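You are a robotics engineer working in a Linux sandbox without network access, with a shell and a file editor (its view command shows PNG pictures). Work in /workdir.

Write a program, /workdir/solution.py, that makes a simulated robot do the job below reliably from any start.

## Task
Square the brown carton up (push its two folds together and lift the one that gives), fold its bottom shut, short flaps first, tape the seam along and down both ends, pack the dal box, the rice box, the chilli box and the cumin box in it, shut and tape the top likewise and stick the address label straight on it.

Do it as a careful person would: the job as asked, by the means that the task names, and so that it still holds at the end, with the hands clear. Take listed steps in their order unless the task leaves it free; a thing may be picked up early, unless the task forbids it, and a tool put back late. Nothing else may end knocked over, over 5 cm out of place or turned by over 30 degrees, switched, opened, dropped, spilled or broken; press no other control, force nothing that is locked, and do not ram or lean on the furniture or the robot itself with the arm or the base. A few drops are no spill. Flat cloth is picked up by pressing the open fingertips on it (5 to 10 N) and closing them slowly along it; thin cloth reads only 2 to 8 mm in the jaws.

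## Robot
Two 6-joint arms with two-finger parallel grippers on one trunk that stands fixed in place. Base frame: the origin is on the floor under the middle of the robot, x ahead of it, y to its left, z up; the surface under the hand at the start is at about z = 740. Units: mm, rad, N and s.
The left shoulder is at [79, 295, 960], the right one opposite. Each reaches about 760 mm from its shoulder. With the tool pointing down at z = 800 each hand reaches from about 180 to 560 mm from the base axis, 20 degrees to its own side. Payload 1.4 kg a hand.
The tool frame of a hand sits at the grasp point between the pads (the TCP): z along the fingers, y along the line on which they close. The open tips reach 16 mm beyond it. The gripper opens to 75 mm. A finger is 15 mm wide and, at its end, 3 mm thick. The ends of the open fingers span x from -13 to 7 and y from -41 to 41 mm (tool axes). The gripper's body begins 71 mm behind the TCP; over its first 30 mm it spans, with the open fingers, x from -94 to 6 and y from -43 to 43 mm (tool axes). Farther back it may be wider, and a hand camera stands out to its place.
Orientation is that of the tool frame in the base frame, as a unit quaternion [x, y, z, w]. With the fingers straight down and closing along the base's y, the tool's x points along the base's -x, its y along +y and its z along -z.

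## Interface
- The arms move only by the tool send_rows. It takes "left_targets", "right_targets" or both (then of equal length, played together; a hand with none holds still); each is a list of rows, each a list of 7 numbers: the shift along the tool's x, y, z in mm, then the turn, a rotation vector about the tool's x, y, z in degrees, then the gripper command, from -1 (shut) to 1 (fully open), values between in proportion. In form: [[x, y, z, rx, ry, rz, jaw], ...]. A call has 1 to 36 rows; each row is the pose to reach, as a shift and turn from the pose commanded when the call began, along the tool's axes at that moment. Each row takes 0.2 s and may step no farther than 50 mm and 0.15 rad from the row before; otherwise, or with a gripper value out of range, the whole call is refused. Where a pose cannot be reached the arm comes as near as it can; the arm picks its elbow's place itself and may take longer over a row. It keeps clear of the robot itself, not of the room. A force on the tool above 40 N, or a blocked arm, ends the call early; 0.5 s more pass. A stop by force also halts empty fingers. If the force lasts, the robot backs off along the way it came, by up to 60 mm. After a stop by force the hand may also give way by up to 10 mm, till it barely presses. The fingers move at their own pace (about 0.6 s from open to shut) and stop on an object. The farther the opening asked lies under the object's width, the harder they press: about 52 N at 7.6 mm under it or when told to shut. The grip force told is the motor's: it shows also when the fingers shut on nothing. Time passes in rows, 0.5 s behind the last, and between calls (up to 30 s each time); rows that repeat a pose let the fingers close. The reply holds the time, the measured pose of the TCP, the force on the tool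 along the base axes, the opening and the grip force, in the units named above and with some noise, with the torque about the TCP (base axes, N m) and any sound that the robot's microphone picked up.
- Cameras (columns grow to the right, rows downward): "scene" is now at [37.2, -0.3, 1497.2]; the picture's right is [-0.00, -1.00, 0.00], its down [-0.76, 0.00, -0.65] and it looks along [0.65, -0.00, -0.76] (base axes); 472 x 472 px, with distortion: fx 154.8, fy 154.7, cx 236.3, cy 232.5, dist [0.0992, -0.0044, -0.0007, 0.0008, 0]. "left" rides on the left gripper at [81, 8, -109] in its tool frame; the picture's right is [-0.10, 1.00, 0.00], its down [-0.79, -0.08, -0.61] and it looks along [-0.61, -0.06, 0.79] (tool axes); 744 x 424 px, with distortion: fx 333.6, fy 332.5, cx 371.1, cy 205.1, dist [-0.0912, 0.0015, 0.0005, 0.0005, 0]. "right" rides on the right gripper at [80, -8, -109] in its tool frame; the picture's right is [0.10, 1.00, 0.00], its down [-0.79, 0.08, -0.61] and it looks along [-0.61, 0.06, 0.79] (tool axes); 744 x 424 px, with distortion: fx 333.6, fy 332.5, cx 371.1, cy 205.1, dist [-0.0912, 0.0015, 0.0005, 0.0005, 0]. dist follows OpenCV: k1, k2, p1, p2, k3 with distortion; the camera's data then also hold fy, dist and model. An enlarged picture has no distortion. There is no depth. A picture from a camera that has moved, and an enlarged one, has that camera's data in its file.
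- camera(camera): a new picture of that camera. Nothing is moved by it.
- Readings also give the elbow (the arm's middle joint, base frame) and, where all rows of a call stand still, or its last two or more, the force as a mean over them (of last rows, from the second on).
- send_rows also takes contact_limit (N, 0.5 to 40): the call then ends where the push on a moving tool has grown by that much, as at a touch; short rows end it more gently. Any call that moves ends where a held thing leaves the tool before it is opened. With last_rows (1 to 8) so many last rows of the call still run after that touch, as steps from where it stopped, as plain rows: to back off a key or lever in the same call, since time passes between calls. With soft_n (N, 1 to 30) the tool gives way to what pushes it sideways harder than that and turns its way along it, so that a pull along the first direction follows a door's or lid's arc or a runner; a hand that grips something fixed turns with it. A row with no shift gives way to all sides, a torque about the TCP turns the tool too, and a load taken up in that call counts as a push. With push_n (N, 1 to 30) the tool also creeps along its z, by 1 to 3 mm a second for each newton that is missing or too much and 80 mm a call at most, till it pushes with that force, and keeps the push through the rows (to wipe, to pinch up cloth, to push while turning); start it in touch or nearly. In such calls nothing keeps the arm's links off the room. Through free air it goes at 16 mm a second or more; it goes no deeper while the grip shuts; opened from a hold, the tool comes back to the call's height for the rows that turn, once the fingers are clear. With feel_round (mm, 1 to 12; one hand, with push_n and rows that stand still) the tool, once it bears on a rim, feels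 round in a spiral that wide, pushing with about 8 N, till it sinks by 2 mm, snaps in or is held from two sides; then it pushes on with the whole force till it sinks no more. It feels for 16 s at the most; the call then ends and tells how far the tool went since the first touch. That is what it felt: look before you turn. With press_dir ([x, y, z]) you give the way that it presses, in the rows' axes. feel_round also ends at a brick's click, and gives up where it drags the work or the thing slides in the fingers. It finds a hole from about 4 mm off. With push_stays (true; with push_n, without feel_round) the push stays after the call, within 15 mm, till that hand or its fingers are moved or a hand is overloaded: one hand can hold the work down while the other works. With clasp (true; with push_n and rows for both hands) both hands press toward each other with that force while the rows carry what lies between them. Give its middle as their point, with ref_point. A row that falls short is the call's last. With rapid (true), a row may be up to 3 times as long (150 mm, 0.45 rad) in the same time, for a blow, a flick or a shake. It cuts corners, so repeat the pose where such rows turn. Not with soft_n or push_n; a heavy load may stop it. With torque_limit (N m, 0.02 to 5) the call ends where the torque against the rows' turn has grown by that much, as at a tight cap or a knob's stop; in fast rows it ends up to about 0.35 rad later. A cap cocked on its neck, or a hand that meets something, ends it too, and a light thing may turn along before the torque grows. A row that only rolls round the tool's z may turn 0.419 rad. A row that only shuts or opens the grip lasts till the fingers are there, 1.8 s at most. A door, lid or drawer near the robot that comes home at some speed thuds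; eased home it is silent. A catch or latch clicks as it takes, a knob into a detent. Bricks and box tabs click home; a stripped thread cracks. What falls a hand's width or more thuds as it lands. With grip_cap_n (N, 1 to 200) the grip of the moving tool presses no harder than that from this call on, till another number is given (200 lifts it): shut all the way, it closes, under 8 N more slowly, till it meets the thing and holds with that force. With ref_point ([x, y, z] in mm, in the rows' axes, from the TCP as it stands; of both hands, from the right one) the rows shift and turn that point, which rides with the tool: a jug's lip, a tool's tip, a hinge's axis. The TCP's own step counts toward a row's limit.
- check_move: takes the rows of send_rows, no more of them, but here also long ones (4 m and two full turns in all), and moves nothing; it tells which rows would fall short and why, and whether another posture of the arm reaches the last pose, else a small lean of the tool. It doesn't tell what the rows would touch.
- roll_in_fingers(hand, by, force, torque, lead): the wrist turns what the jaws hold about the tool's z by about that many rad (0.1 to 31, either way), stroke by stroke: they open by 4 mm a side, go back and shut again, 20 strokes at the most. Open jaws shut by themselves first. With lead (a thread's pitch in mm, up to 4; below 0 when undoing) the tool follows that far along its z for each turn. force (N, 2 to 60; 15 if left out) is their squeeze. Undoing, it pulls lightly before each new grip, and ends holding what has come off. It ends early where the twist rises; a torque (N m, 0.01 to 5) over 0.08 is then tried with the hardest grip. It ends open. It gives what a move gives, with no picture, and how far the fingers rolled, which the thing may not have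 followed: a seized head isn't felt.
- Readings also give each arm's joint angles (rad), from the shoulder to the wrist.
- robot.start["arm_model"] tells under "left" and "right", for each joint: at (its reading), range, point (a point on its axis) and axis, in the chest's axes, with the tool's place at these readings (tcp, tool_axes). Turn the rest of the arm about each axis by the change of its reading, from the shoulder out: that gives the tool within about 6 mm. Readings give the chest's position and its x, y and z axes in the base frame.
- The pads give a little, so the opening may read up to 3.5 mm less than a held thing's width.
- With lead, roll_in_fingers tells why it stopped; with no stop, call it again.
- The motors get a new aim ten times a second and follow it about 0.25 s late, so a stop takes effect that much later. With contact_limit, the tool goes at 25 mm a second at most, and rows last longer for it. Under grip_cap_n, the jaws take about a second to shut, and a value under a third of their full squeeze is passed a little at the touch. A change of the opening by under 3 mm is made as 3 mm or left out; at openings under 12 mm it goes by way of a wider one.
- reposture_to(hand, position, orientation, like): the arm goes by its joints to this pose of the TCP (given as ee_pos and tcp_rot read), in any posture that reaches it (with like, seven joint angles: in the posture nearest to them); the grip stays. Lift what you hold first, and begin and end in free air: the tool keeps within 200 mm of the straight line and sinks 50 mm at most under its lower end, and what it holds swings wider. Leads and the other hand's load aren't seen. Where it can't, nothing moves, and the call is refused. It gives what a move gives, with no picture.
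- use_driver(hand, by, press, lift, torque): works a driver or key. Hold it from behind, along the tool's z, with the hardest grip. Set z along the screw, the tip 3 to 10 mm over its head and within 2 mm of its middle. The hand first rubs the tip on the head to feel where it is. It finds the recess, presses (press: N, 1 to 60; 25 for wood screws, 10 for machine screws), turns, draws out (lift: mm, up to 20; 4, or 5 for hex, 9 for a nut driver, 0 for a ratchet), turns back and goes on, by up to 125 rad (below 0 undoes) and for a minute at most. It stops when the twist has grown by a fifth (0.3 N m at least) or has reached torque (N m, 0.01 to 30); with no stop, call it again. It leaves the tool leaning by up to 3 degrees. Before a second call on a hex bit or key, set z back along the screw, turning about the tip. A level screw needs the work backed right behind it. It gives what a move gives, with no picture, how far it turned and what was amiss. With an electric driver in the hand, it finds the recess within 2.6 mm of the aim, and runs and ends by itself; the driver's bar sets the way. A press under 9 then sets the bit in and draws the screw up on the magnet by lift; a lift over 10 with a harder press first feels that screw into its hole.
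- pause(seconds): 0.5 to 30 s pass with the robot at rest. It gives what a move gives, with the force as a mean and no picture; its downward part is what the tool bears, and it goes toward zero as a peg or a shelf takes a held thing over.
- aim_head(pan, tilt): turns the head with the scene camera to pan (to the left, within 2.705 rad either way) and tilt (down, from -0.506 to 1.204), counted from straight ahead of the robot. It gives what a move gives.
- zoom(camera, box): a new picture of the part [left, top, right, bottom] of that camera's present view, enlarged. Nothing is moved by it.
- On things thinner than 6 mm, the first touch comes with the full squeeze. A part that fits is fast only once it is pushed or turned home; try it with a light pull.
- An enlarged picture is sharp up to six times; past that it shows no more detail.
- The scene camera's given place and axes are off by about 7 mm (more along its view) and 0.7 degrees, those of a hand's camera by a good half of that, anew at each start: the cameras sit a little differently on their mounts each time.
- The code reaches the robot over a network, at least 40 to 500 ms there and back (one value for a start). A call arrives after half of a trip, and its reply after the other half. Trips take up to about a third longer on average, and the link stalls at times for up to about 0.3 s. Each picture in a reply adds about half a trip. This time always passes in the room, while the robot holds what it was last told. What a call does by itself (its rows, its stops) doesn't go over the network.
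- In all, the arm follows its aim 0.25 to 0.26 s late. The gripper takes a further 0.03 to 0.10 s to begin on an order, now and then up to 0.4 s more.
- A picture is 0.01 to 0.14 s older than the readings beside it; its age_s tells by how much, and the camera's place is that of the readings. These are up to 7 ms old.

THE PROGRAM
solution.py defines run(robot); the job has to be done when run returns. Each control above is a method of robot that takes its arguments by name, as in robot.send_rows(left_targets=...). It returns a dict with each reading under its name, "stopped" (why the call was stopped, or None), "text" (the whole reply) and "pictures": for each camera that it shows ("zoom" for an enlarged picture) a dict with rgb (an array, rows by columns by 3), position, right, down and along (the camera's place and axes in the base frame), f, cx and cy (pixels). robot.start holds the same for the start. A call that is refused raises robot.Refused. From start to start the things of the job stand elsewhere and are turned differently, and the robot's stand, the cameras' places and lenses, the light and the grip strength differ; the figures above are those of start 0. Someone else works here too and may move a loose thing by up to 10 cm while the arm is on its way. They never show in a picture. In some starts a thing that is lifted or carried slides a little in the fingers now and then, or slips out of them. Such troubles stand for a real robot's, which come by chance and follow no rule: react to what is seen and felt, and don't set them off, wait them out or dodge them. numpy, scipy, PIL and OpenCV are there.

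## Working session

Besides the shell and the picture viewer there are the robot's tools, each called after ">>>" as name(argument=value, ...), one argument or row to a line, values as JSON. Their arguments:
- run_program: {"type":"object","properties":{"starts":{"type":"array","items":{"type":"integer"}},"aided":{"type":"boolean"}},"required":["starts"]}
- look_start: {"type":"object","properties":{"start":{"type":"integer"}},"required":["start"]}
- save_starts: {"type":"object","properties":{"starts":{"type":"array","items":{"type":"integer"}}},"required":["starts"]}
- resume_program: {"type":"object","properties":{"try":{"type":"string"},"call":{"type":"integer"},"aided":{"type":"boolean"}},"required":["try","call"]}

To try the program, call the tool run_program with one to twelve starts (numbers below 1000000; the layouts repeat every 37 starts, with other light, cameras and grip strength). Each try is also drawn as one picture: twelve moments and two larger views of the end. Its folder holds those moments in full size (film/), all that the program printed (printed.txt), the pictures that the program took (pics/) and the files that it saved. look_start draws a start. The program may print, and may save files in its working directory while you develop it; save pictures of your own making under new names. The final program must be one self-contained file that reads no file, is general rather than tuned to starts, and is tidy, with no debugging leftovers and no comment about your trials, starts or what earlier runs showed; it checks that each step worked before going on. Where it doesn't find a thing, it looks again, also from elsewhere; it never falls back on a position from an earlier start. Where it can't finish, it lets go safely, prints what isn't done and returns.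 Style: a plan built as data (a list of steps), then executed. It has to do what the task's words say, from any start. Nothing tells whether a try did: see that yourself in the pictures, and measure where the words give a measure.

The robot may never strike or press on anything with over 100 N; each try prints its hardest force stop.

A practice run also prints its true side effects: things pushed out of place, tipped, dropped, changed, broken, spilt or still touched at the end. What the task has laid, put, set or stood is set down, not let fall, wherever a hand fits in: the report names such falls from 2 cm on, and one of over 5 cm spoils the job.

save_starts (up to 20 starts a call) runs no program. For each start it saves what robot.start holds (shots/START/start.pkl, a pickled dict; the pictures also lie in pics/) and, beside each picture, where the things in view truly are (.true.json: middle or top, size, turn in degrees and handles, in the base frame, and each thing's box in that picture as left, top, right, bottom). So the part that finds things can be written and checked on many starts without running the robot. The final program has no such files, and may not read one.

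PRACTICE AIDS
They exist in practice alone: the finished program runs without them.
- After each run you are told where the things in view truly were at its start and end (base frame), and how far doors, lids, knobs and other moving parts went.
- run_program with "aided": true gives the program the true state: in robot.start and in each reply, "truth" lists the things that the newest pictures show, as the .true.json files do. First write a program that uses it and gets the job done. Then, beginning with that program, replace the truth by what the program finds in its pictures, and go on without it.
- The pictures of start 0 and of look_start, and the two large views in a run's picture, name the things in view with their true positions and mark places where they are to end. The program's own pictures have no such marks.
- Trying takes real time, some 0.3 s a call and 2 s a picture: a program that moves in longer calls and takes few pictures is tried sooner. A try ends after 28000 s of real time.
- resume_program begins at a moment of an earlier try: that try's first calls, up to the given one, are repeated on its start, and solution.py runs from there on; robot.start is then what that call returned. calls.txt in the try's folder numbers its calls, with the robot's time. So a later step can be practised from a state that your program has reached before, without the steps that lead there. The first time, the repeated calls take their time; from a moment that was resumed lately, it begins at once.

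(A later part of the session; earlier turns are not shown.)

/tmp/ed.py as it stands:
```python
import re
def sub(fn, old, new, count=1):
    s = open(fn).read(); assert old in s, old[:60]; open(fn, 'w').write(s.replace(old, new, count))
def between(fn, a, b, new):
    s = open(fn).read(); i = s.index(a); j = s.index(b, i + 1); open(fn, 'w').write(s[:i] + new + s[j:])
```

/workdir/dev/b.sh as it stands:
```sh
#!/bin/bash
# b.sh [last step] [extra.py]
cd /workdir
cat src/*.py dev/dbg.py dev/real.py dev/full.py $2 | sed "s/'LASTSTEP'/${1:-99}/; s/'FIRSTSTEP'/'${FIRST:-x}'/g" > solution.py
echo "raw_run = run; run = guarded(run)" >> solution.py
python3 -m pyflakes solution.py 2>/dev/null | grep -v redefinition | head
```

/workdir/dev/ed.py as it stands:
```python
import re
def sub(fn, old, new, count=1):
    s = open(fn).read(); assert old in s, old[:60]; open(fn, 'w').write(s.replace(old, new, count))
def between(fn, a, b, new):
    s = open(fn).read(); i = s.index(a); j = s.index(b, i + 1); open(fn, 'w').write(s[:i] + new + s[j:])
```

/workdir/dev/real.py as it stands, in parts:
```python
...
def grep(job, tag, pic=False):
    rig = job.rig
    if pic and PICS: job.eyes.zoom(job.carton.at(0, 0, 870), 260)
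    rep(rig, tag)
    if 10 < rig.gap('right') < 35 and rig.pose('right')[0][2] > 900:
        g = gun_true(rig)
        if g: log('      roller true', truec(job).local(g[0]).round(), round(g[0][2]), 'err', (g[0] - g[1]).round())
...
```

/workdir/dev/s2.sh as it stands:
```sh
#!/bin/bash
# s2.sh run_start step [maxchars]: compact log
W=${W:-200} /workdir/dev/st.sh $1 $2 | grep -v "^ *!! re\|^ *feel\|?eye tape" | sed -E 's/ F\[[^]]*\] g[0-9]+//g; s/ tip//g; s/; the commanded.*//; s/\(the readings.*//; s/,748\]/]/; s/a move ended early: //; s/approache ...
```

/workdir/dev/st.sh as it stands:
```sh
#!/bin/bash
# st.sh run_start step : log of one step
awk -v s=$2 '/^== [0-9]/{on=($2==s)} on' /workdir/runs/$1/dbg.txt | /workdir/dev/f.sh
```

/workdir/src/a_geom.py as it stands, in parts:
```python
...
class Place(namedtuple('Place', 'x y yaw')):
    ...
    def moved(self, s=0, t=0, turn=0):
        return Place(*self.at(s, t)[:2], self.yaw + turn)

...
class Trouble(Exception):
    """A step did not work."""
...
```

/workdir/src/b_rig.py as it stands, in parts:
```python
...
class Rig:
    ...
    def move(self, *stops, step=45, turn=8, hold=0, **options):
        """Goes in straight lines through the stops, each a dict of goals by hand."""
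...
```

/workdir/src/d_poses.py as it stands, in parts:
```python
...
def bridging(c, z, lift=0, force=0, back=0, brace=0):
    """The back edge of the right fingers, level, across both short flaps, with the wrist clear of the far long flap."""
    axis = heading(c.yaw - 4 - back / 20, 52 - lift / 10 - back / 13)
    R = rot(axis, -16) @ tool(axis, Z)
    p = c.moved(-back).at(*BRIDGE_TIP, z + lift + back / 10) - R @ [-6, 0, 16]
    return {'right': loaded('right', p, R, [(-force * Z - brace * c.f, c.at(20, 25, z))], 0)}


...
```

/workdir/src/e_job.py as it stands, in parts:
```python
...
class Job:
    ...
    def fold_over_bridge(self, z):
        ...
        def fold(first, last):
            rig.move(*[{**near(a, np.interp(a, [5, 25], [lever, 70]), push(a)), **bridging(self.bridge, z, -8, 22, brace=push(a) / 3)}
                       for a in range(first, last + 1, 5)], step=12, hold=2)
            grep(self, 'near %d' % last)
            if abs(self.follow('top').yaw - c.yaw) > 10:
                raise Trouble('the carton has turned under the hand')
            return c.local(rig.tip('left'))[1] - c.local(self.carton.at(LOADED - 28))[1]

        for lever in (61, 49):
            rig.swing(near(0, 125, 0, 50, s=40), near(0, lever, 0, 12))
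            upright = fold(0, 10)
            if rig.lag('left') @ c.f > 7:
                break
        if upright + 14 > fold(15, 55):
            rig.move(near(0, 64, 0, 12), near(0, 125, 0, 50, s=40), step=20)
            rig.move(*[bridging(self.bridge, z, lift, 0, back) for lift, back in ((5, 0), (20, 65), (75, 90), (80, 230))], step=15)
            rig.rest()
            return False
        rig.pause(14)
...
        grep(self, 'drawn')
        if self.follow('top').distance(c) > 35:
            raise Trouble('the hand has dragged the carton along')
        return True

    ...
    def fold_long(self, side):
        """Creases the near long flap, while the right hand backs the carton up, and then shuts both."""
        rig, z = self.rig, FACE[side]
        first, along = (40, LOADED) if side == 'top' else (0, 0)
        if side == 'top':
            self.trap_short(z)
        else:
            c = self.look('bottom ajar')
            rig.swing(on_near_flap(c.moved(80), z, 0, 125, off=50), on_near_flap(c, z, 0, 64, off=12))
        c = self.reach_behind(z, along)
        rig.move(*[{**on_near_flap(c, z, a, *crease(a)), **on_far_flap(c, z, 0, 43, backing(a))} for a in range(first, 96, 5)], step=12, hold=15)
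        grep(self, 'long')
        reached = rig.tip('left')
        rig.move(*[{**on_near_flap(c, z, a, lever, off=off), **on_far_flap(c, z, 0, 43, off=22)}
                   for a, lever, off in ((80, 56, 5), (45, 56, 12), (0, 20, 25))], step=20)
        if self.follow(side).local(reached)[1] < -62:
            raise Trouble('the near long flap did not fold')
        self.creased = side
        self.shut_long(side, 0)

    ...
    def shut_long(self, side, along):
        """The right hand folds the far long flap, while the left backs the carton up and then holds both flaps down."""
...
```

```bash
cd /workdir && dev/s2.sh 107_start40 18 2400
```

```text
== 18 fold the long flaps of the top call 0 t=960;near 10 t=969 l[391 49 905] e[-24 -14 -18] | r[481 88 821] e[65 45 108] C:([381,14,792],92,90) ltf:102.5 rtf:106.8 ftf:13.9;near 50 t=974 l[419 48 886] e[-15 -26 18] | r[480 87 821] e[67 45 108] C:([381,14,792],92,90) ltf:102.4 rtf:106.9 ftf:51.1;back t=993 l[417 47 890] e[-13 -7 -5] | r[483 87 822] e[51 45 107] C:([381,14,792],92,90) ltf:102.9 rtf:106.9 ftf:47.2;back t=996 l[416 47 891] e[-13 -7 -5] | r[485 88 828] e[10 5 23] C:([381,14,792],92,90) ltf:101.2 rtf:106.6 ftf:47.3;back t=997 l[416 46 892] e[-13 -8 -4] | r[488 76 842] e[8 13 21] C:([382,14,792],92,90) ltf:96.8 rtf:95.3 ftf:45.9;back t=998 l[416 46 892] e[-14 -8 -4] | r[489 49 846] e[8 17 24] C:([382,13,792],92,90) ltf:98.9 rtf:85.7 ftf:45.4;back t=1000 l[423 47 897] e[-7 -8 1] | r[490 -11 853] e[2 3 9] C:([395,12,792],85,90) ltf:87.3 rtf:83.4 ftf:31.5;back t=1001 l[423 47 897] e[-7 -8 1] | r[494 -47 874] e[-1 -1 -3] C:([395,12,792],85,90) ltf:87.3 rtf:83.4 ftf:31.5;back t=1004 l[423 47 897] e[-7 -8 1] | r[498 -132 948] e[0 -1 -3] C:([395,12,792],85,90) ltf:87.3 rtf:83.4 ftf:31.5;drawn t=1004 l[423 47 897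] e[-7 -8 1] | r[498 -132 948] e[0 -1 -3] C:([395,12,792],85,90) ltf:87.3 rtf:83.4 ftf:31.5;long t=1021 l[446 42 852] e[44 -32 70] | r[584 33 889] e[1 -10 1] C:([399,13,792],87,90);far t=1042 l[398 -19 827] e[-3 -2 -2] | r[519 -4 854] e[37 21 79] C:([404,10,792],89,90) ftf:43.8;held t=1057 l[496 64 848] e[70 -39 104] | r[531 -9 854] e[48 17 79] C:([401,12,792],88,90);shut t=1064 l[496 64 848] e[70 -39 104] C:([401,12,792],88,90);== END t=1065;
```

```bash
cd /workdir && cat > /tmp/e.py <<'E'
exec(open('dev/ed.py').read())
J='src/e_job.py'
sub(J,"fold(15, 50):","fold(15, 55):")
between(J,"        for lift, force, back in ((-8, 22, 0), (2, 7, 0)","        grep(self, 'drawn')","""        rig.move(*[{**near(40, 70, 2), **bridging(self.bridge, z, lift, force, back)} for lift, force, back in
                   ((-8, 22, 0), (2, 7, 0), (4, 5, 55), (8, 3, 105), (15, 0, 145), (80, 0, 230))], step=12)
""")
E
python3 /tmp/e.py; cat > /tmp/x.py <<'E'
_rb = Job.reach_behind; ONCE = [1]
def rb(self, *a):
    if ONCE: ONCE.pop(); self.spot = self.spot.moved(t=-35, turn=8); raise Trouble('forced')
    return _rb(self, *a)
Job.reach_behind = rb
E
FIRST=18 dev/b.sh -1 /tmp/x.py
```

```text
(no output)
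```

>>> resume_program(
  try="105_start40",
  call=410,
  aided=true,
)

```text
start 40: the program ran to its end; ended at 1248 s after 80 calls; force stops 0; side effects: kit carton front top is still touched; kit carton back top is still touched; picture: runs/108_start40/film.png
truly, at the start (base frame, mm): dal box middle [305.0, 189.0, 773.0], turned -86.0 degrees; brown carton inside top [407.0, -42.0, 828.0], turned -100.0 degrees; rice box middle [339.0, 346.0, 773.0], turned -19.0 degrees; chilli box middle [411.0, 143.0, 770.0], turned 146.0 degrees; cumin box middle [564.0, 138.0, 770.0], turned -87.0 degrees; address label middle [615.0, -417.0, 815.0], turned -117.0 degrees; brown carton back bottom flap middle [329.0, -201.0, 752.0], turned to 0.0 degrees (shut 90.0, open 0.0); brown carton front bottom flap middle [358.0, -34.0, 742.0], turned to 0.0 degrees (shut 90.0, open 0.0); brown carton left bottom flap middle [368.0, 0.0, 749.0], turned to 0.0 degrees (shut 90.0, open 0.0); brown carton back wall middle [422.0, -217.0, 752.0], turned to 178.0 degrees (shut 90.0, open 0.0); brown carton left wall middle [457.0, -15.0, 749.0], turned to 2.0 degrees (shut 90.0, open 0.0); brown carton back top flap middle [514.0, -233.0, 752.0], turned to 0.0 degrees (shut 90.0, open 0.0); brown carton front top flap middle [543.0, -66.0, 742.0], turned to 0.0 degrees (shut 90.0, open 0.0); brown carton left top flap middle [545.0, -31.0, 749.0], turned to 0.0 degrees (shut 90.0, open 0.0)
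truly, at the end (base frame, mm): brown carton middle [297.0, 39.0, 792.0], turned 79.0 degrees; dal box middle [439.0, 77.0, 780.0], turned -106.0 degrees; chilli box middle [408.0, -51.0, 777.0], turned -95.0 degrees; cumin box middle [327.0, -32.0, 777.0], turned -101.0 degrees; address label middle [615.0, -417.0, 815.0], turned -117.0 degrees; brown carton right top flap middle [398.0, 102.0, 839.0], turned to 90.0 degrees (shut 90.0, open 0.0); brown carton right wall middle [405.0, 145.0, 792.0], turned to 88.9 degrees (shut 90.0, open 0.0); brown carton back top flap middle [465.0, 11.0, 886.0], turned to 4.0 degrees (shut 90.0, open 0.0); brown carton front top flap middle [339.0, 32.0, 843.0], turned to 90.3 degrees (shut 90.0, open 0.0); brown carton back wall middle [468.0, 11.0, 792.0], turned to 91.1 degrees (shut 90.0, open 0.0); brown carton back bottom flap middle [426.0, 19.0, 742.0], turned to 90.0 degrees (shut 90.0, open 0.0); brown carton left top flap middle [367.0, -52.0, 839.0], turned to 90.0 degrees (shut 90.0, open 0.0); brown carton left wall middle [360.0, -95.0, 792.0], turned to 88.9 degrees (shut 90.0, open 0.0); red tape gun middle [343.0, -551.0, 769.0], turned -125.0 degrees; leaflet middle [768.0, -110.0, 873.0], turned -90.0 degrees
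truly, parts that move: brown carton back bottom flap turns from 90 (shut) to 0 (open) degrees: 0 at the start, 0 to 90 on the way, 90 at the end; brown carton front bottom flap turns from 90 (shut) to 0 (open) degrees: 0 at the start, 0 to 90 on the way, 90 at the end; brown carton left bottom flap turns from 90 (shut) to 0 (open) degrees: 0 at the start, 0 to 89.7 on the way, 89.7 at the end; brown carton back wall turns from 90 (shut) to 0 (open) degrees: 178 at the start, 91.1 to 178 on the way, 91.1 at the end; brown carton left wall turns from 90 (shut) to 0 (open) degrees: 2 at the start, 2 to 88.9 on the way, 88.9 at the end; brown carton back top flap turns from 90 (shut) to 0 (open) degrees: 0 at the start, -14.7 to 43.9 on the way, 4 at the end; brown carton front top flap turns from 90 (shut) to 0 (open) degrees: 0 at the start, -25.9 to 90.3 on the way, 90.3 at the end; brown carton left top flap turns from 90 (shut) to 0 (open) degrees: 0 at the start, 0 to 110.8 on the way, 90 at the end
```

```bash
cd /workdir && dev/s2.sh 108_start40 18 3000 | sed -E 's/ e\[[^]]*\]//g; s/,792//g'
```

```text
== 18 fold the long flaps of the top call 0 t=960;near 10 t=969 l[391 48 904] | r[480 87 820] C:([381,14],92,90) ltf:102.4 rtf:106.9 ftf:13.2;near 55 t=975 l[418 47 884] | r[480 87 820] C:([381,14],92,90) ltf:102.7 rtf:106.8 ftf:50.9;drawn t=1002 l[421 48 898] | r[498 -130 947] C:([394,10],85,90) ltf:87.1 rtf:82.8 ftf:29.2;>> Trouble: forced;clasped t=1036 l[494 125 816] | r[473 -113 818] C:([394,9],85,90) ltf:87 rtf:82.2 ftf:27;rolled t=1040 l[393 144 816] | r[438 -94 819] i:([413,19],101) ltf:86.9 rtf:82.1 ftf:26.7;down t=1042 l[393 144 814] | r[437 -93 818] i:([413,19],101) ltf:86.9 rtf:82.1 ftf:26.7;spread t=1068 l[306 16 909] | r[525 20 919] C:([333,1],103,90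) ltf:65.1 rtf:64 ftf:-25.9 btf:-14.7;span 161 t=1090 l[372 95 885] | r[408 -61 888] C:([333,1],103,90) ltf:65.1 rtf:64 ftf:-3.2;short t=1106 l[388 74 837] | r[410 -44 831] C:([333,1],103,90) ltf:110.8 rtf:106.6 ftf:-3.2;between t=1118 l[388 74 837] | r[436 34 858] C:([333,1],103,90) ltf:79.7 rtf:106.6 ftf:-3.2;slid t=1121 l[388 74 837] | r[422 93 857] C:([333,1],103,90) ltf:81.6 rtf:106.6 ftf:-3.2;bridge t=1128 l[388 75 837] | r[416 92 823] C:([333,1],103,90) ltf:101.9 rtf:106.9 ftf:-3.2;near 10 t=1140 l[342 42 912] | r[415 93 822] C:([333,1],103,90) ltf:103 rtf:106.8 ftf:23.2; follow kept the guess;near 55 t=1146 l[366 46 891] | r[414 92 821] C:([333,1],103,90) ltf:103.1 rtf:106.9 ftf:48.6;drawn t=1172 l[365 40 901] | r[474 -120 950] i:([421,15],102) rtf:85.2 ftf:42.7;long t=1188 l[384 46 852] | r[510 71 890] C:([338,1],103,90); ## 1191 left hand out of reach, : row 13 (row 13: the arm would meet the robot's body; short by 8 mm and 0.035 rad); ## 1202 right hand out of reach, : row 14 (row 14: joint 5 at its end (1 is at the shoulder); short by 4 mm and 0.07 rad);far t=1204 l[340 -29 826] | r[482 17 894] i:([428,15],99) rtf:87.8 ftf:49.3 btf:43.9; ## 1205 left hand out of reach, : row 3 (row 3: the arm would meet the robot's body; short by 8 mm and 0 rad); ?eye carton top follow [407 21 80] err [3 22 0];held t=1220 l[458 86 830] | r[460 21 890] i:([384,23],80) rtf:106.8 btf:24.1;held t=1232 l[454 87 835] | r[457 21 890] i:([384,23],80) rtf:104.7 btf:26.6;held t=1243 l[425 81 845] | r[470 17 890] i:([382,24],79) btf:5.3; ## 1244 right hand out of reach, : row 3 (row 3: joint 4 at its end (1 is at the shoulder); short by 33 mm and 0.052 rad); ## 1246 right hand out of reach, : row 2 (row 2: joint 5 at its end (1 is at the shoulder); short by 21 mm and 0.07 rad);shut 
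```

```bash
cd /workdir && python3 - <<'E'
exec(open('dev/ed.py').read())
J='src/e_job.py'
sub(J,"self.shut_long(side, 0)","self.shut_long(side, -30 * (side == 'top'))")
E
cp -r src src_bak9; dev/b.sh; python3 -c "import solution"
```

```text
(no output)
```

>>> run_program(
  starts=[75,79,99,44,46,47,48,49,50,51,52],
  aided=true,
)

```text
start 75: the program ran to its end; ended at 1625 s after 617 calls; force stops 1, the hardest at 42 N; side effects: none; picture: runs/109_start75/film.png
truly, at the start (base frame, mm): dal box middle [343.0, 328.0, 773.0], turned -91.0 degrees; brown carton inside top [468.0, -34.0, 828.0], turned -109.0 degrees; rice box middle [603.0, 177.0, 773.0], turned -172.0 degrees; chilli box middle [718.0, 269.0, 770.0], turned -42.0 degrees; cumin box middle [384.0, 216.0, 770.0], turned 122.0 degrees; address label middle [687.0, -345.0, 815.0], turned -90.0 degrees; brown carton back bottom flap middle [366.0, -178.0, 752.0], turned to 0.0 degrees (shut 90.0, open 0.0); brown carton front bottom flap middle [422.0, -18.0, 742.0], turned to 0.0 degrees (shut 90.0, open 0.0); brown carton right bottom flap middle [359.0, -213.0, 745.0], turned to -0.0 degrees (shut 90.0, open 0.0); brown carton left bottom flap middle [437.0, 14.0, 749.0], turned to 0.0 degrees (shut 90.0, open 0.0); brown carton back wall middle [455.0, -209.0, 752.0], turned to 178.0 degrees (shut 90.0, open 0.0); brown carton left wall middle [522.0, -15.0, 749.0], turned to 2.0 degrees (shut 90.0, open 0.0); brown carton back top flap middle [544.0, -239.0, 752.0], turned to 0.0 degrees (shut 90.0, open 0.0); brown carton front top flap middle [599.0, -79.0, 742.0], turned to 0.0 degrees (shut 90.0, open 0.0); brown carton left top flap middle [607.0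, -44.0, 749.0], turned to 0.0 degrees (shut 90.0, open 0.0)
truly, at the end (base frame, mm): brown carton middle [397.0, 84.0, 792.0], turned 85.0 degrees; dal box middle [513.0, 123.0, 780.0], turned -86.0 degrees; chilli box middle [523.0, 5.0, 777.0], turned -91.0 degrees; cumin box middle [428.0, 11.0, 777.0], turned 84.0 degrees; address label middle [687.0, -345.0, 815.0], turned -90.0 degrees; red tape gun middle [390.0, -510.0, 769.0], turned -96.0 degrees
truly, parts that move: brown carton back bottom flap turns from 90 (shut) to 0 (open) degrees: 0 at the start, -0.4 to 90.4 on the way, 90 at the end; brown carton front bottom flap turns from 90 (shut) to 0 (open) degrees: 0 at the start, 0 to 90.4 on the way, 90 at the end; brown carton right bottom flap turns from 90 (shut) to 0 (open) degrees: -0 at the start, -0 to 151 on the way, 89.7 at the end; brown carton left bottom flap turns from 90 (shut) to 0 (open) degrees: 0 at the start, 0 to 151.2 on the way, 89.7 at the end; brown carton back wall turns from 90 (shut) to 0 (open) degrees: 178 at the start, 45 to 178 on the way, 92 at the end; brown carton left wall turns from 90 (shut) to 0 (open) degrees: 2 at the start, 2 to 135 on the way, 88 at the end; brown carton back top flap turns from 90 (shut) to 0 (open) degrees: 0 at the start, -23.9 to 5.5 on the way, -2.7 at the end; brown carton front top flap turns from 90 (shut) to 0 (open) degrees: 0 at the start, -28 to 80.2 on the way, 5.8 at the end

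start 79: the program ran to its end; ended at 1807 s after 669 calls; force stops 0; side effects: none; picture: runs/109_start79/film.png
truly, at the start (base frame, mm): brown carton middle [462.0, 19.0, 742.0], turned -99.0 degrees; dal box middle [279.0, 251.0, 773.0], turned -76.0 degrees; brown carton inside top [418.0, 26.0, 828.0], turned -99.0 degrees; rice box middle [393.0, 304.0, 773.0], turned -169.0 degrees; chilli box middle [511.0, 314.0, 770.0], turned 66.0 degrees; cumin box middle [621.0, 180.0, 770.0], turned -53.0 degrees; address label middle [637.0, -395.0, 815.0], turned -90.0 degrees; brown carton back bottom flap middle [342.0, -134.0, 752.0], turned to 0.0 degrees (shut 90.0, open 0.0); brown carton front bottom flap middle [370.0, 33.0, 742.0], turned to 0.0 degrees (shut 90.0, open 0.0); brown carton right bottom flap middle [341.0, -170.0, 745.0], turned to -0.0 degrees (shut 90.0, open 0.0); brown carton left bottom flap middle [379.0, 68.0, 749.0], turned to 0.0 degrees (shut 90.0, open 0.0); brown carton back wall middle [435.0, -149.0, 752.0], turned to 178.0 degrees (shut 90.0, open 0.0); brown carton left wall middle [468.0, 53.0, 749.0], turned to 2.0 degrees (shut 90.0, open 0.0); brown carton back top flap middle [528.0, -164.0, 752.0], turned to 0.0 degrees (shut 90.0, open 0.0); brown carton front top flap middle [555.0, 4.0, 742.0], turned to 0.0 degrees (shut 90.0, open 0.0); brown carton left top flap middle [557.0, 39.0, 749.0], turned to 0.0 degrees (shut 90.0, open 0.0)
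truly, at the end (base frame, mm): brown carton middle [527.0, 28.0, 792.0], turned -91.0 degrees; cumin box middle [488.0, 102.0, 777.0], turned 85.0 degrees; address label middle [396.0, 43.0, 845.0], turned -1.0 degrees; red tape gun middle [438.0, -515.0, 769.0], turned 10.0 degrees
truly, parts that move: brown carton back bottom flap turns from 90 (shut) to 0 (open) degrees: 0 at the start, 0 to 90.4 on the way, 90 at the end; brown carton front bottom flap turns from 90 (shut) to 0 (open) degrees: 0 at the start, 0 to 90.4 on the way, 90 at the end; brown carton right bottom flap turns from 90 (shut) to 0 (open) degrees: -0 at the start, -0 to 151.8 on the way, 89.7 at the end; brown carton left bottom flap turns from 90 (shut) to 0 (open) degrees: 0 at the start, 0 to 150.9 on the way, 89.7 at the end; brown carton back wall turns from 90 (shut) to 0 (open) degrees: 178 at the start, 45 to 178 on the way, 90.8 at the end; brown carton left wall turns from 90 (shut) to 0 (open) degrees: 2 at the start, 2 to 135 on the way, 89.2 at the end; brown carton back top flap turns from 90 (shut) to 0 (open) degrees: 0 at the start, -3.1 to 90.3 on the way, 90.2 at the end; brown carton front top flap turns from 90 (shut) to 0 (open) degrees: 0 at the start, -1.5 to 90.3 on the way, 90.2 at the end

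start 99: the program ran to its end; ended at 1709 s after 747 calls; force stops 0; side effects: none; picture: runs/109_start99/film.png
truly, at the start (base frame, mm): dal box middle [375.0, 173.0, 773.0], turned -19.0 degrees; brown carton inside top [394.0, -48.0, 828.0], turned -81.0 degrees; rice box middle [448.0, 335.0, 773.0], turned 40.0 degrees; chilli box middle [571.0, 163.0, 770.0], turned 79.0 degrees; cumin box middle [575.0, 357.0, 770.0], turned -52.0 degrees; address label middle [759.0, -388.0, 815.0], turned -89.0 degrees; brown carton front bottom flap middle [346.0, -56.0, 742.0], turned to 0.0 degrees (shut 90.0, open 0.0); brown carton back bottom flap middle [373.0, -223.0, 752.0], turned to 0.0 degrees (shut 90.0, open 0.0); brown carton left bottom flap middle [344.0, -21.0, 749.0], turned to 0.0 degrees (shut 90.0, open 0.0); brown carton back wall middle [465.0, -208.0, 752.0], turned to 178.0 degrees (shut 90.0, open 0.0); brown carton left wall middle [433.0, -6.0, 749.0], turned to 2.0 degrees (shut 90.0, open 0.0); brown carton front top flap middle [531.0, -26.0, 742.0], turned to 0.0 degrees (shut 90.0, open 0.0); brown carton back top flap middle [558.0, -193.0, 752.0], turned to 0.0 degrees (shut 90.0, open 0.0); brown carton left top flap middle [521.0, 8.0, 749.0], turned to 0.0 degrees (shut 90.0, open 0.0)
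truly, at the end (base frame, mm): brown carton middle [523.0, 29.0, 792.0], turned -90.0 degrees; rice box middle [469.0, -26.0, 780.0], turned 93.0 degrees; cumin box middle [476.0, 100.0, 777.0], turned -91.0 degrees; address label middle [394.0, 27.0, 845.0], turned 1.0 degrees; red tape gun middle [507.0, -506.0, 769.0], turned -2.0 degrees
truly, parts that move: brown carton front bottom flap turns from 90 (shut) to 0 (open) degrees: 0 at the start, -0.5 to 90.4 on the way, 90 at the end; brown carton back bottom flap turns from 90 (shut) to 0 (open) degrees: 0 at the start, -0.9 to 90.4 on the way, 90 at the end; brown carton left bottom flap turns from 90 (shut) to 0 (open) degrees: 0 at the start, 0 to 152.5 on the way, 89.7 at the end; brown carton back wall turns from 90 (shut) to 0 (open) degrees: 178 at the start, 45 to 178 on the way, 91.1 at the end; brown carton left wall turns from 90 (shut) to 0 (open) degrees: 2 at the start, 2 to 135 on the way, 88.9 at the end; brown carton front top flap turns from 90 (shut) to 0 (open) degrees: 0 at the start, -2.2 to 90.3 on the way, 90.2 at the end; brown carton back top flap turns from 90 (shut) to 0 (open) degrees: 0 at the start, -0.2 to 90.3 on the way, 90.2 at the end; brown carton left top flap turns from 90 (shut) to 0 (open) degrees: 0 at the start, -2.1 to 110.7 on the way, 90 at the end

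start 44: the program ran to its end; ended at 356 s after 210 calls; force stops 0; side effects: none; picture: runs/109_start44/film.png
truly, at the start (base frame, mm): brown carton middle [455.0, 3.0, 742.0], turned -85.0 degrees; dal box middle [325.0, 212.0, 773.0], turned 136.0 degrees; brown carton inside top [411.0, -1.0, 828.0], turned -85.0 degrees; rice box middle [560.0, 304.0, 773.0], turned 102.0 degrees; chilli box middle [635.0, 34.0, 770.0], turned -93.0 degrees; cumin box middle [468.0, 210.0, 770.0], turned 0.0 degrees; address label middle [659.0, -411.0, 815.0], turned -89.0 degrees; brown carton back bottom flap middle [378.0, -175.0, 752.0], turned to 0.0 degrees (shut 90.0, open 0.0); brown carton front bottom flap middle [362.0, -6.0, 742.0], turned to 0.0 degrees (shut 90.0, open 0.0); brown carton left bottom flap middle [362.0, 30.0, 749.0], turned to 0.0 degrees (shut 90.0, open 0.0); brown carton back wall middle [471.0, -166.0, 752.0], turned to 178.0 degrees (shut 90.0, open 0.0); brown carton left wall middle [452.0, 38.0, 749.0], turned to 2.0 degrees (shut 90.0, open 0.0); brown carton back top flap middle [565.0, -157.0, 752.0], turned to 0.0 degrees (shut 90.0, open 0.0); brown carton front top flap middle [549.0, 12.0, 742.0], turned to 0.0 degrees (shut 90.0, open 0.0); brown carton left top flap middle [541.0, 47.0, 749.0], turned to 0.0 degrees (shut 90.0, open 0.0)
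truly, at the end (base frame, mm): brown carton middle [456.0, 30.0, 742.0], turned -90.0 degrees; dal box middle [595.0, 384.0, 773.0], turned 92.0 degrees; brown carton inside top [412.0, 30.0, 828.0], turned -90.0 degrees; rice box middle [378.0, 423.0, 773.0], turned 1.0 degrees; chilli box middle [503.0, 420.0, 770.0], turned 180.0 degrees; cumin box middle [281.0, 406.0, 770.0], turned -88.0 degrees; address label middle [659.0, -411.0, 815.0], turned -89.0 degrees; red tape gun middle [384.0, -496.0, 786.0], turned -45.0 degrees
truly, parts that move: brown carton back bottom flap turns from 90 (shut) to 0 (open) degrees: 0 at the start, 0 to 0 on the way, 0 at the end; brown carton front bottom flap turns from 90 (shut) to 0 (open) degrees: 0 at the start, 0 to 0 on the way, 0 at the end; brown carton left bottom flap turns from 90 (shut) to 0 (open) degrees: 0 at the start, 0 to 0 on the way, -0 at the end; brown carton back wall turns from 90 (shut) to 0 (open) degrees: 178 at the start, 45 to 178 on the way, 86.5 at the end; brown carton left wall turns from 90 (shut) to 0 (open) degrees: 2 at the start, 2 to 135 on the way, 93.5 at the end; brown carton back top flap turns from 90 (shut) to 0 (open) degrees: 0 at the start, 0 to 0 on the way, 0 at the end; brown carton front top flap turns from 90 (shut) to 0 (open) degrees: 0 at the start, 0 to 0 on the way, 0 at the end; brown carton left top flap turns from 90 (shut) to 0 (open) degrees: 0 at the start, 0 to 0 on the way, -0 at the end

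start 46: the program ran to its end; ended at 1610 s after 674 calls; force stops 0; side effects: none; picture: runs/109_start46/film.png
truly, at the start (base frame, mm): dal box middle [345.0, 324.0, 773.0], turned -53.0 degrees; brown carton inside top [489.0, -52.0, 828.0], turned -110.0 degrees; rice box middle [503.0, 227.0, 773.0], turned 103.0 degrees; chilli box middle [574.0, 116.0, 770.0], turned -179.0 degrees; cumin box middle [598.0, 319.0, 770.0], turned 107.0 degrees; address label middle [731.0, -377.0, 815.0], turned -86.0 degrees; brown carton back bottom flap middle [384.0, -194.0, 752.0], turned to 0.0 degrees (shut 90.0, open 0.0); brown carton right bottom flap middle [375.0, -229.0, 745.0], turned to -0.0 degrees (shut 90.0, open 0.0); brown carton front bottom flap middle [442.0, -35.0, 742.0], turned to 0.0 degrees (shut 90.0, open 0.0); brown carton left bottom flap middle [458.0, -3.0, 749.0], turned to 0.0 degrees (shut 90.0, open 0.0); brown carton back wall middle [472.0, -227.0, 752.0], turned to 178.0 degrees (shut 90.0, open 0.0); brown carton left wall middle [543.0, -34.0, 749.0], turned to 2.0 degrees (shut 90.0, open 0.0); brown carton back top flap middle [560.0, -259.0, 752.0], turned to 0.0 degrees (shut 90.0, open 0.0); brown carton front top flap middle [619.0, -100.0, 742.0], turned to 0.0 degrees (shut 90.0, open 0.0); brown carton left top flap middle [627.0, -65.0, 749.0], turned to 0.0 degrees (shut 90.0, open 0.0); red tape gun middle [481.0, -462.0, 769.0], turned -1.0 degrees
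truly, at the end (base frame, mm): brown carton middle [535.0, 29.0, 792.0], turned -90.0 degrees; cumin box middle [496.0, 104.0, 777.0], turned -93.0 degrees; address label middle [407.0, 37.0, 845.0], turned 0.0 degrees; red tape gun middle [486.0, -469.0, 769.0], turned -4.0 degrees
truly, parts that move: brown carton back bottom flap turns from 90 (shut) to 0 (open) degrees: 0 at the start, 0 to 90.4 on the way, 90 at the end; brown carton right bottom flap turns from 90 (shut) to 0 (open) degrees: -0 at the start, -0 to 148.7 on the way, 89.7 at the end; brown carton front bottom flap turns from 90 (shut) to 0 (open) degrees: 0 at the start, 0 to 90.4 on the way, 90 at the end; brown carton left bottom flap turns from 90 (shut) to 0 (open) degrees: 0 at the start, 0 to 150.4 on the way, 89.7 at the end; brown carton back wall turns from 90 (shut) to 0 (open) degrees: 178 at the start, 45 to 178 on the way, 89.8 at the end; brown carton left wall turns from 90 (shut) to 0 (open) degrees: 2 at the start, 2 to 135 on the way, 90.2 at the end; brown carton back top flap turns from 90 (shut) to 0 (open) degrees: 0 at the start, -0.2 to 90.3 on the way, 90.2 at the end; brown carton front top flap turns from 90 (shut) to 0 (open) degrees: 0 at the start, -2.9 to 90.3 on the way, 90.2 at the end

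start 47: the program ran to its end; ended at 1596 s after 674 calls; force stops 0; side effects: none; picture: runs/109_start47/film.png
truly, at the start (base frame, mm): brown carton middle [391.0, -161.0, 742.0], turned -90.0 degrees; dal box middle [274.0, 102.0, 773.0], turned -129.0 degrees; brown carton inside top [347.0, -161.0, 828.0], turned -90.0 degrees; rice box middle [467.0, 220.0, 773.0], turned 117.0 degrees; chilli box middle [407.0, 43.0, 770.0], turned 74.0 degrees; cumin box middle [557.0, 116.0, 770.0], turned 97.0 degrees; address label middle [606.0, -483.0, 815.0], turned -98.0 degrees; brown carton back bottom flap middle [296.0, -330.0, 752.0], turned to 0.0 degrees (shut 90.0, open 0.0); brown carton front bottom flap middle [297.0, -160.0, 742.0], turned to 0.0 degrees (shut 90.0, open 0.0); brown carton back wall middle [390.0, -331.0, 752.0], turned to 178.0 degrees (shut 90.0, open 0.0); brown carton left bottom flap middle [302.0, -125.0, 749.0], turned to 0.0 degrees (shut 90.0, open 0.0); brown carton left wall middle [392.0, -126.0, 749.0], turned to 2.0 degrees (shut 90.0, open 0.0); brown carton back top flap middle [484.0, -331.0, 752.0], turned to 0.0 degrees (shut 90.0, open 0.0); brown carton front top flap middle [485.0, -162.0, 742.0], turned to 0.0 degrees (shut 90.0, open 0.0); brown carton left top flap middle [481.0, -126.0, 749.0], turned to 0.0 degrees (shut 90.0, open 0.0); red tape gun middle [366.0, -605.0, 769.0], turned 12.0 degrees
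truly, at the end (base frame, mm): cumin box middle [487.0, 39.0, 777.0], turned 83.0 degrees; address label middle [395.0, -8.0, 845.0], turned -8.0 degrees; red tape gun middle [369.0, -596.0, 769.0], turned 17.0 degrees
truly, parts that move: brown carton back bottom flap turns from 90 (shut) to 0 (open) degrees: 0 at the start, -1.3 to 90.6 on the way, 90 at the end; brown carton front bottom flap turns from 90 (shut) to 0 (open) degrees: 0 at the start, -0.8 to 90.6 on the way, 90 at the end; brown carton back wall turns from 90 (shut) to 0 (open) degrees: 178 at the start, 45 to 178 on the way, 90.1 at the end; brown carton left bottom flap turns from 90 (shut) to 0 (open) degrees: 0 at the start, 0 to 152.2 on the way, 89.7 at the end; brown carton left wall turns from 90 (shut) to 0 (open) degrees: 2 at the start, 2 to 135 on the way, 89.9 at the end; brown carton back top flap turns from 90 (shut) to 0 (open) degrees: 0 at the start, -4.1 to 90.3 on the way, 90.2 at the end; brown carton front top flap turns from 90 (shut) to 0 (open) degrees: 0 at the start, -4.1 to 90.3 on the way, 90.2 at the end; brown carton left top flap turns from 90 (shut) to 0 (open) degrees: 0 at the start, -2.4 to 110.6 on the way, 89.9 at the end

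start 48: the program ran to its end; ended at 1672 s after 596 calls; force stops 2, the hardest at 46 N; side effects: none; picture: runs/109_start48/film.png
truly, at the start (base frame, mm): dal box middle [279.0, 425.0, 773.0], turned -20.0 degrees; brown carton inside top [337.0, 115.0, 828.0], turned -90.0 degrees; rice box middle [567.0, 187.0, 773.0], turned -68.0 degrees; chilli box middle [505.0, 316.0, 770.0], turned -74.0 degrees; cumin box middle [583.0, 342.0, 770.0], turned 98.0 degrees; address label middle [587.0, -245.0, 815.0], turned -90.0 degrees; brown carton back bottom flap middle [288.0, -55.0, 752.0], turned to 0.0 degrees (shut 90.0, open 0.0); brown carton back wall middle [382.0, -55.0, 752.0], turned to 178.0 degrees (shut 90.0, open 0.0); brown carton front bottom flap middle [288.0, 115.0, 742.0], turned to 0.0 degrees (shut 90.0, open 0.0); brown carton left bottom flap middle [292.0, 150.0, 749.0], turned to 0.0 degrees (shut 90.0, open 0.0); brown carton left wall middle [382.0, 150.0, 749.0], turned to 2.0 degrees (shut 90.0, open 0.0); brown carton back top flap middle [476.0, -55.0, 752.0], turned to 0.0 degrees (shut 90.0, open 0.0); brown carton front top flap middle [476.0, 115.0, 742.0], turned to 0.0 degrees (shut 90.0, open 0.0); brown carton left top flap middle [472.0, 150.0, 749.0], turned to 0.0 degrees (shut 90.0, open 0.0); red tape gun middle [391.0, -361.0, 769.0], turned 10.0 degrees
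truly, at the end (base frame, mm): brown carton middle [368.0, 8.0, 792.0], turned 83.0 degrees; dal box middle [488.0, 49.0, 780.0], turned -91.0 degrees; chilli box middle [352.0, 472.0, 762.0], turned -46.0 degrees; cumin box middle [401.0, -45.0, 777.0], turned 80.0 degrees; address label middle [587.0, -245.0, 815.0], turned -90.0 degrees; red tape gun middle [390.0, -444.0, 769.0], turned 38.0 degrees
truly, parts that move: brown carton back bottom flap turns from 90 (shut) to 0 (open) degrees: 0 at the start, -0.4 to 90.4 on the way, 90 at the end; brown carton back wall turns from 90 (shut) to 0 (open) degrees: 178 at the start, 45 to 178 on the way, 87.9 at the end; brown carton front bottom flap turns from 90 (shut) to 0 (open) degrees: 0 at the start, 0 to 90.3 on the way, 90 at the end; brown carton left bottom flap turns from 90 (shut) to 0 (open) degrees: 0 at the start, 0 to 152.3 on the way, 89.7 at the end; brown carton left wall turns from 90 (shut) to 0 (open) degrees: 2 at the start, 2 to 135 on the way, 92.1 at the end; brown carton back top flap turns from 90 (shut) to 0 (open) degrees: 0 at the start, -14 to 4.3 on the way, 0.8 at the end; brown carton front top flap turns from 90 (shut) to 0 (open) degrees: 0 at the start, -25.6 to 45.6 on the way, 24.8 at the end; brown carton left top flap turns from 90 (shut) to 0 (open) degrees: 0 at the start, -0.3 to 107.8 on the way, 80.6 at the end

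start 49: the program ran to its end; ended at 2057 s after 856 calls; force stops 0; side effects: none; picture: runs/109_start49/film.png
truly, at the start (base frame, mm): brown carton middle [379.0, -32.0, 742.0], turned -85.0 degrees; dal box middle [372.0, 301.0, 773.0], turned 47.0 degrees; brown carton inside top [335.0, -36.0, 828.0], turned -85.0 degrees; rice box middle [541.0, 344.0, 773.0], turned 143.0 degrees; chilli box middle [516.0, 163.0, 770.0], turned 87.0 degrees; cumin box middle [664.0, 269.0, 770.0], turned -35.0 degrees; address label middle [658.0, -371.0, 815.0], turned -91.0 degrees; brown carton front bottom flap middle [286.0, -41.0, 742.0], turned to 0.0 degrees (shut 90.0, open 0.0); brown carton left bottom flap middle [286.0, -6.0, 749.0], turned to 0.0 degrees (shut 90.0, open 0.0); brown carton back bottom flap middle [301.0, -210.0, 752.0], turned to 0.0 degrees (shut 90.0, open 0.0); brown carton left wall middle [376.0, 3.0, 749.0], turned to 2.0 degrees (shut 90.0, open 0.0); brown carton back wall middle [394.0, -202.0, 752.0], turned to 178.0 degrees (shut 90.0, open 0.0); brown carton front top flap middle [473.0, -24.0, 742.0], turned to 0.0 degrees (shut 90.0, open 0.0); brown carton left top flap middle [465.0, 11.0, 749.0], turned to 0.0 degrees (shut 90.0, open 0.0); brown carton back top flap middle [488.0, -193.0, 752.0], turned to 0.0 degrees (shut 90.0, open 0.0)
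truly, at the end (base frame, mm): cumin box middle [483.0, 101.0, 777.0], turned 87.0 degrees; address label middle [402.0, 37.0, 845.0], turned 0.0 degrees; red tape gun middle [481.0, -561.0, 767.0], turned 12.0 degrees
truly, parts that move: brown carton front bottom flap turns from 90 (shut) to 0 (open) degrees: 0 at the start, 0 to 90.4 on the way, 90 at the end; brown carton left bottom flap turns from 90 (shut) to 0 (open) degrees: 0 at the start, 0 to 152 on the way, 89.7 at the end; brown carton back bottom flap turns from 90 (shut) to 0 (open) degrees: 0 at the start, 0 to 90.4 on the way, 90 at the end; brown carton left wall turns from 90 (shut) to 0 (open) degrees: 2 at the start, 2 to 135 on the way, 88.7 at the end; brown carton back wall turns from 90 (shut) to 0 (open) degrees: 178 at the start, 45 to 178 on the way, 91.3 at the end; brown carton front top flap turns from 90 (shut) to 0 (open) degrees: 0 at the start, -4.2 to 90.3 on the way, 90.2 at the end; brown carton left top flap turns from 90 (shut) to 0 (open) degrees: 0 at the start, -1.2 to 107.4 on the way, 89.9 at the end; brown carton back top flap turns from 90 (shut) to 0 (open) degrees: 0 at the start, -2.9 to 90.3 on the way, 90.2 at the end

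start 50: the program ran to its end; ended at 1681 s after 648 calls; force stops 0; side effects: none; picture: runs/109_start50/film.png
truly, at the start (base frame, mm): brown carton middle [325.0, -119.0, 742.0], turned -84.0 degrees; dal box middle [245.0, 145.0, 773.0], turned -52.0 degrees; brown carton inside top [281.0, -124.0, 828.0], turned -84.0 degrees; rice box middle [417.0, 166.0, 773.0], turned -124.0 degrees; chilli box middle [527.0, 25.0, 770.0], turned -130.0 degrees; cumin box middle [512.0, 306.0, 770.0], turned -153.0 degrees; address label middle [613.0, -474.0, 815.0], turned -94.0 degrees; brown carton left wall middle [321.0, -85.0, 749.0], turned to 2.0 degrees (shut 90.0, open 0.0); brown carton left bottom flap middle [232.0, -94.0, 749.0], turned to 0.0 degrees (shut 90.0, open 0.0); brown carton front bottom flap middle [232.0, -130.0, 742.0], turned to 0.0 degrees (shut 90.0, open 0.0); brown carton left top flap middle [411.0, -75.0, 749.0], turned to 0.0 degrees (shut 90.0, open 0.0); brown carton front top flap middle [418.0, -109.0, 742.0], turned to 0.0 degrees (shut 90.0, open 0.0); brown carton back wall middle [343.0, -288.0, 752.0], turned to 178.0 degrees (shut 90.0, open 0.0); brown carton back bottom flap middle [250.0, -299.0, 752.0], turned to 0.0 degrees (shut 90.0, open 0.0); brown carton back top flap middle [437.0, -278.0, 752.0], turned to 0.0 degrees (shut 90.0, open 0.0)
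truly, at the end (base frame, mm): brown carton middle [526.0, -33.0, 792.0], turned -94.0 degrees; cumin box middle [493.0, 26.0, 777.0], turned -91.0 degrees; address label middle [400.0, -22.0, 845.0], turned -5.0 degrees; red tape gun middle [397.0, -589.0, 769.0], turned 3.0 degrees
truly, parts that move: brown carton left wall turns from 90 (shut) to 0 (open) degrees: 2 at the start, 2 to 135 on the way, 90.8 at the end; brown carton left bottom flap turns from 90 (shut) to 0 (open) degrees: 0 at the start, 0 to 148.5 on the way, 89.7 at the end; brown carton front bottom flap turns from 90 (shut) to 0 (open) degrees: 0 at the start, 0 to 90.3 on the way, 90 at the end; brown carton left top flap turns from 90 (shut) to 0 (open) degrees: 0 at the start, 0 to 110.8 on the way, 89.9 at the end; brown carton front top flap turns from 90 (shut) to 0 (open) degrees: 0 at the start, -1.6 to 90.3 on the way, 90.1 at the end; brown carton back wall turns from 90 (shut) to 0 (open) degrees: 178 at the start, 45 to 178 on the way, 89.2 at the end; brown carton back bottom flap turns from 90 (shut) to 0 (open) degrees: 0 at the start, 0 to 90.3 on the way, 90 at the end; brown carton back top flap turns from 90 (shut) to 0 (open) degrees: 0 at the start, -2.3 to 90.3 on the way, 89.9 at the end

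start 51: the program ran to its end; ended at 1590 s after 678 calls; force stops 0; side effects: none; picture: runs/109_start51/film.png
truly, at the start (base frame, mm): dal box middle [290.0, 228.0, 773.0], turned -170.0 degrees; brown carton inside top [317.0, 19.0, 828.0], turned -65.0 degrees; rice box middle [460.0, 296.0, 773.0], turned 19.0 degrees; chilli box middle [627.0, 94.0, 770.0], turned -13.0 degrees; cumin box middle [638.0, 249.0, 770.0], turned -118.0 degrees; address label middle [689.0, -373.0, 815.0], turned -74.0 degrees; brown carton front bottom flap middle [273.0, -2.0, 742.0], turned to 0.0 degrees (shut 90.0, open 0.0); brown carton left bottom flap middle [261.0, 32.0, 749.0], turned to 0.0 degrees (shut 90.0, open 0.0); brown carton back bottom flap middle [345.0, -156.0, 752.0], turned to 0.0 degrees (shut 90.0, open 0.0); brown carton left wall middle [343.0, 70.0, 749.0], turned to 2.0 degrees (shut 90.0, open 0.0); brown carton back wall middle [430.0, -116.0, 752.0], turned to 178.0 degrees (shut 90.0, open 0.0); brown carton front top flap middle [443.0, 78.0, 742.0], turned to 0.0 degrees (shut 90.0, open 0.0); brown carton left top flap middle [424.0, 108.0, 749.0], turned to 0.0 degrees (shut 90.0, open 0.0); brown carton back top flap middle [515.0, -76.0, 752.0], turned to 0.0 degrees (shut 90.0, open 0.0); red tape gun middle [440.0, -410.0, 769.0], turned 16.0 degrees
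truly, at the end (base frame, mm): brown carton middle [525.0, 44.0, 792.0], turned -88.0 degrees; cumin box middle [483.0, 115.0, 777.0], turned 87.0 degrees; address label middle [401.0, 41.0, 845.0], turned 2.0 degrees; red tape gun middle [454.0, -403.0, 769.0], turned 19.0 degrees
truly, parts that move: brown carton front bottom flap turns from 90 (shut) to 0 (open) degrees: 0 at the start, 0 to 90.4 on the way, 90 at the end; brown carton left bottom flap turns from 90 (shut) to 0 (open) degrees: 0 at the start, 0 to 151.9 on the way, 89.7 at the end; brown carton back bottom flap turns from 90 (shut) to 0 (open) degrees: 0 at the start, 0 to 90.4 on the way, 90 at the end; brown carton left wall turns from 90 (shut) to 0 (open) degrees: 2 at the start, 2 to 135 on the way, 89.4 at the end; brown carton back wall turns from 90 (shut) to 0 (open) degrees: 178 at the start, 45 to 178 on the way, 90.6 at the end; brown carton front top flap turns from 90 (shut) to 0 (open) degrees: 0 at the start, -1.5 to 90.3 on the way, 90.2 at the end; brown carton left top flap turns from 90 (shut) to 0 (open) degrees: 0 at the start, -1 to 110.6 on the way, 89.9 at the end; brown carton back top flap turns from 90 (shut) to 0 (open) degrees: 0 at the start, -0.8 to 90.3 on the way, 90.2 at the end

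start 52: the program ran to its end; ended at 1867 s after 680 calls; force stops 0; side effects: none; picture: runs/109_start52/film.png
truly, at the start (base frame, mm): dal box middle [427.0, 452.0, 773.0], turned -58.0 degrees; brown carton inside top [422.0, 110.0, 828.0], turned -97.0 degrees; rice box middle [607.0, 302.0, 773.0], turned 112.0 degrees; chilli box middle [427.0, 333.0, 770.0], turned -61.0 degrees; cumin box middle [582.0, 441.0, 770.0], turned 34.0 degrees; address label middle [652.0, -220.0, 815.0], turned -99.0 degrees; brown carton back bottom flap middle [352.0, -52.0, 752.0], turned to 0.0 degrees (shut 90.0, open 0.0); brown carton right bottom flap middle [351.0, -88.0, 745.0], turned to -0.0 degrees (shut 90.0, open 0.0); brown carton front bottom flap middle [373.0, 116.0, 742.0], turned to 0.0 degrees (shut 90.0, open 0.0); brown carton left bottom flap middle [382.0, 150.0, 749.0], turned to 0.0 degrees (shut 90.0, open 0.0); brown carton back wall middle [445.0, -64.0, 752.0], turned to 178.0 degrees (shut 90.0, open 0.0); brown carton left wall middle [471.0, 139.0, 749.0], turned to 2.0 degrees (shut 90.0, open 0.0); brown carton back top flap middle [538.0, -76.0, 752.0], turned to 0.0 degrees (shut 90.0, open 0.0); brown carton front top flap middle [559.0, 92.0, 742.0], turned to 0.0 degrees (shut 90.0, open 0.0); brown carton left top flap middle [560.0, 128.0, 749.0], turned to 0.0 degrees (shut 90.0, open 0.0); red tape gun middle [428.0, -274.0, 769.0], turned 13.0 degrees
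truly, at the end (base frame, mm): brown carton middle [515.0, 44.0, 792.0], turned -88.0 degrees; cumin box middle [474.0, 100.0, 777.0], turned 94.0 degrees; address label middle [384.0, 46.0, 845.0], turned 3.0 degrees; red tape gun middle [428.0, -272.0, 769.0], turned 18.0 degrees
truly, parts that move: brown carton back bottom flap turns from 90 (shut) to 0 (open) degrees: 0 at the start, 0 to 90.4 on the way, 90 at the end; brown carton right bottom flap turns from 90 (shut) to 0 (open) degrees: -0 at the start, -0 to 153.6 on the way, 89.7 at the end; brown carton front bottom flap turns from 90 (shut) to 0 (open) degrees: 0 at the start, 0 to 90.4 on the way, 90 at the end; brown carton left bottom flap turns from 90 (shut) to 0 (open) degrees: 0 at the start, 0 to 149.2 on the way, 89.7 at the end; brown carton back wall turns from 90 (shut) to 0 (open) degrees: 178 at the start, 45 to 178 on the way, 91.1 at the end; brown carton left wall turns from 90 (shut) to 0 (open) degrees: 2 at the start, 2 to 135 on the way, 88.9 at the end; brown carton back top flap turns from 90 (shut) to 0 (open) degrees: 0 at the start, -3.3 to 90.3 on the way, 90.1 at the end; brown carton front top flap turns from 90 (shut) to 0 (open) degrees: 0 at the start, -3.2 to 90.3 on the way, 90.1 at the end
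```

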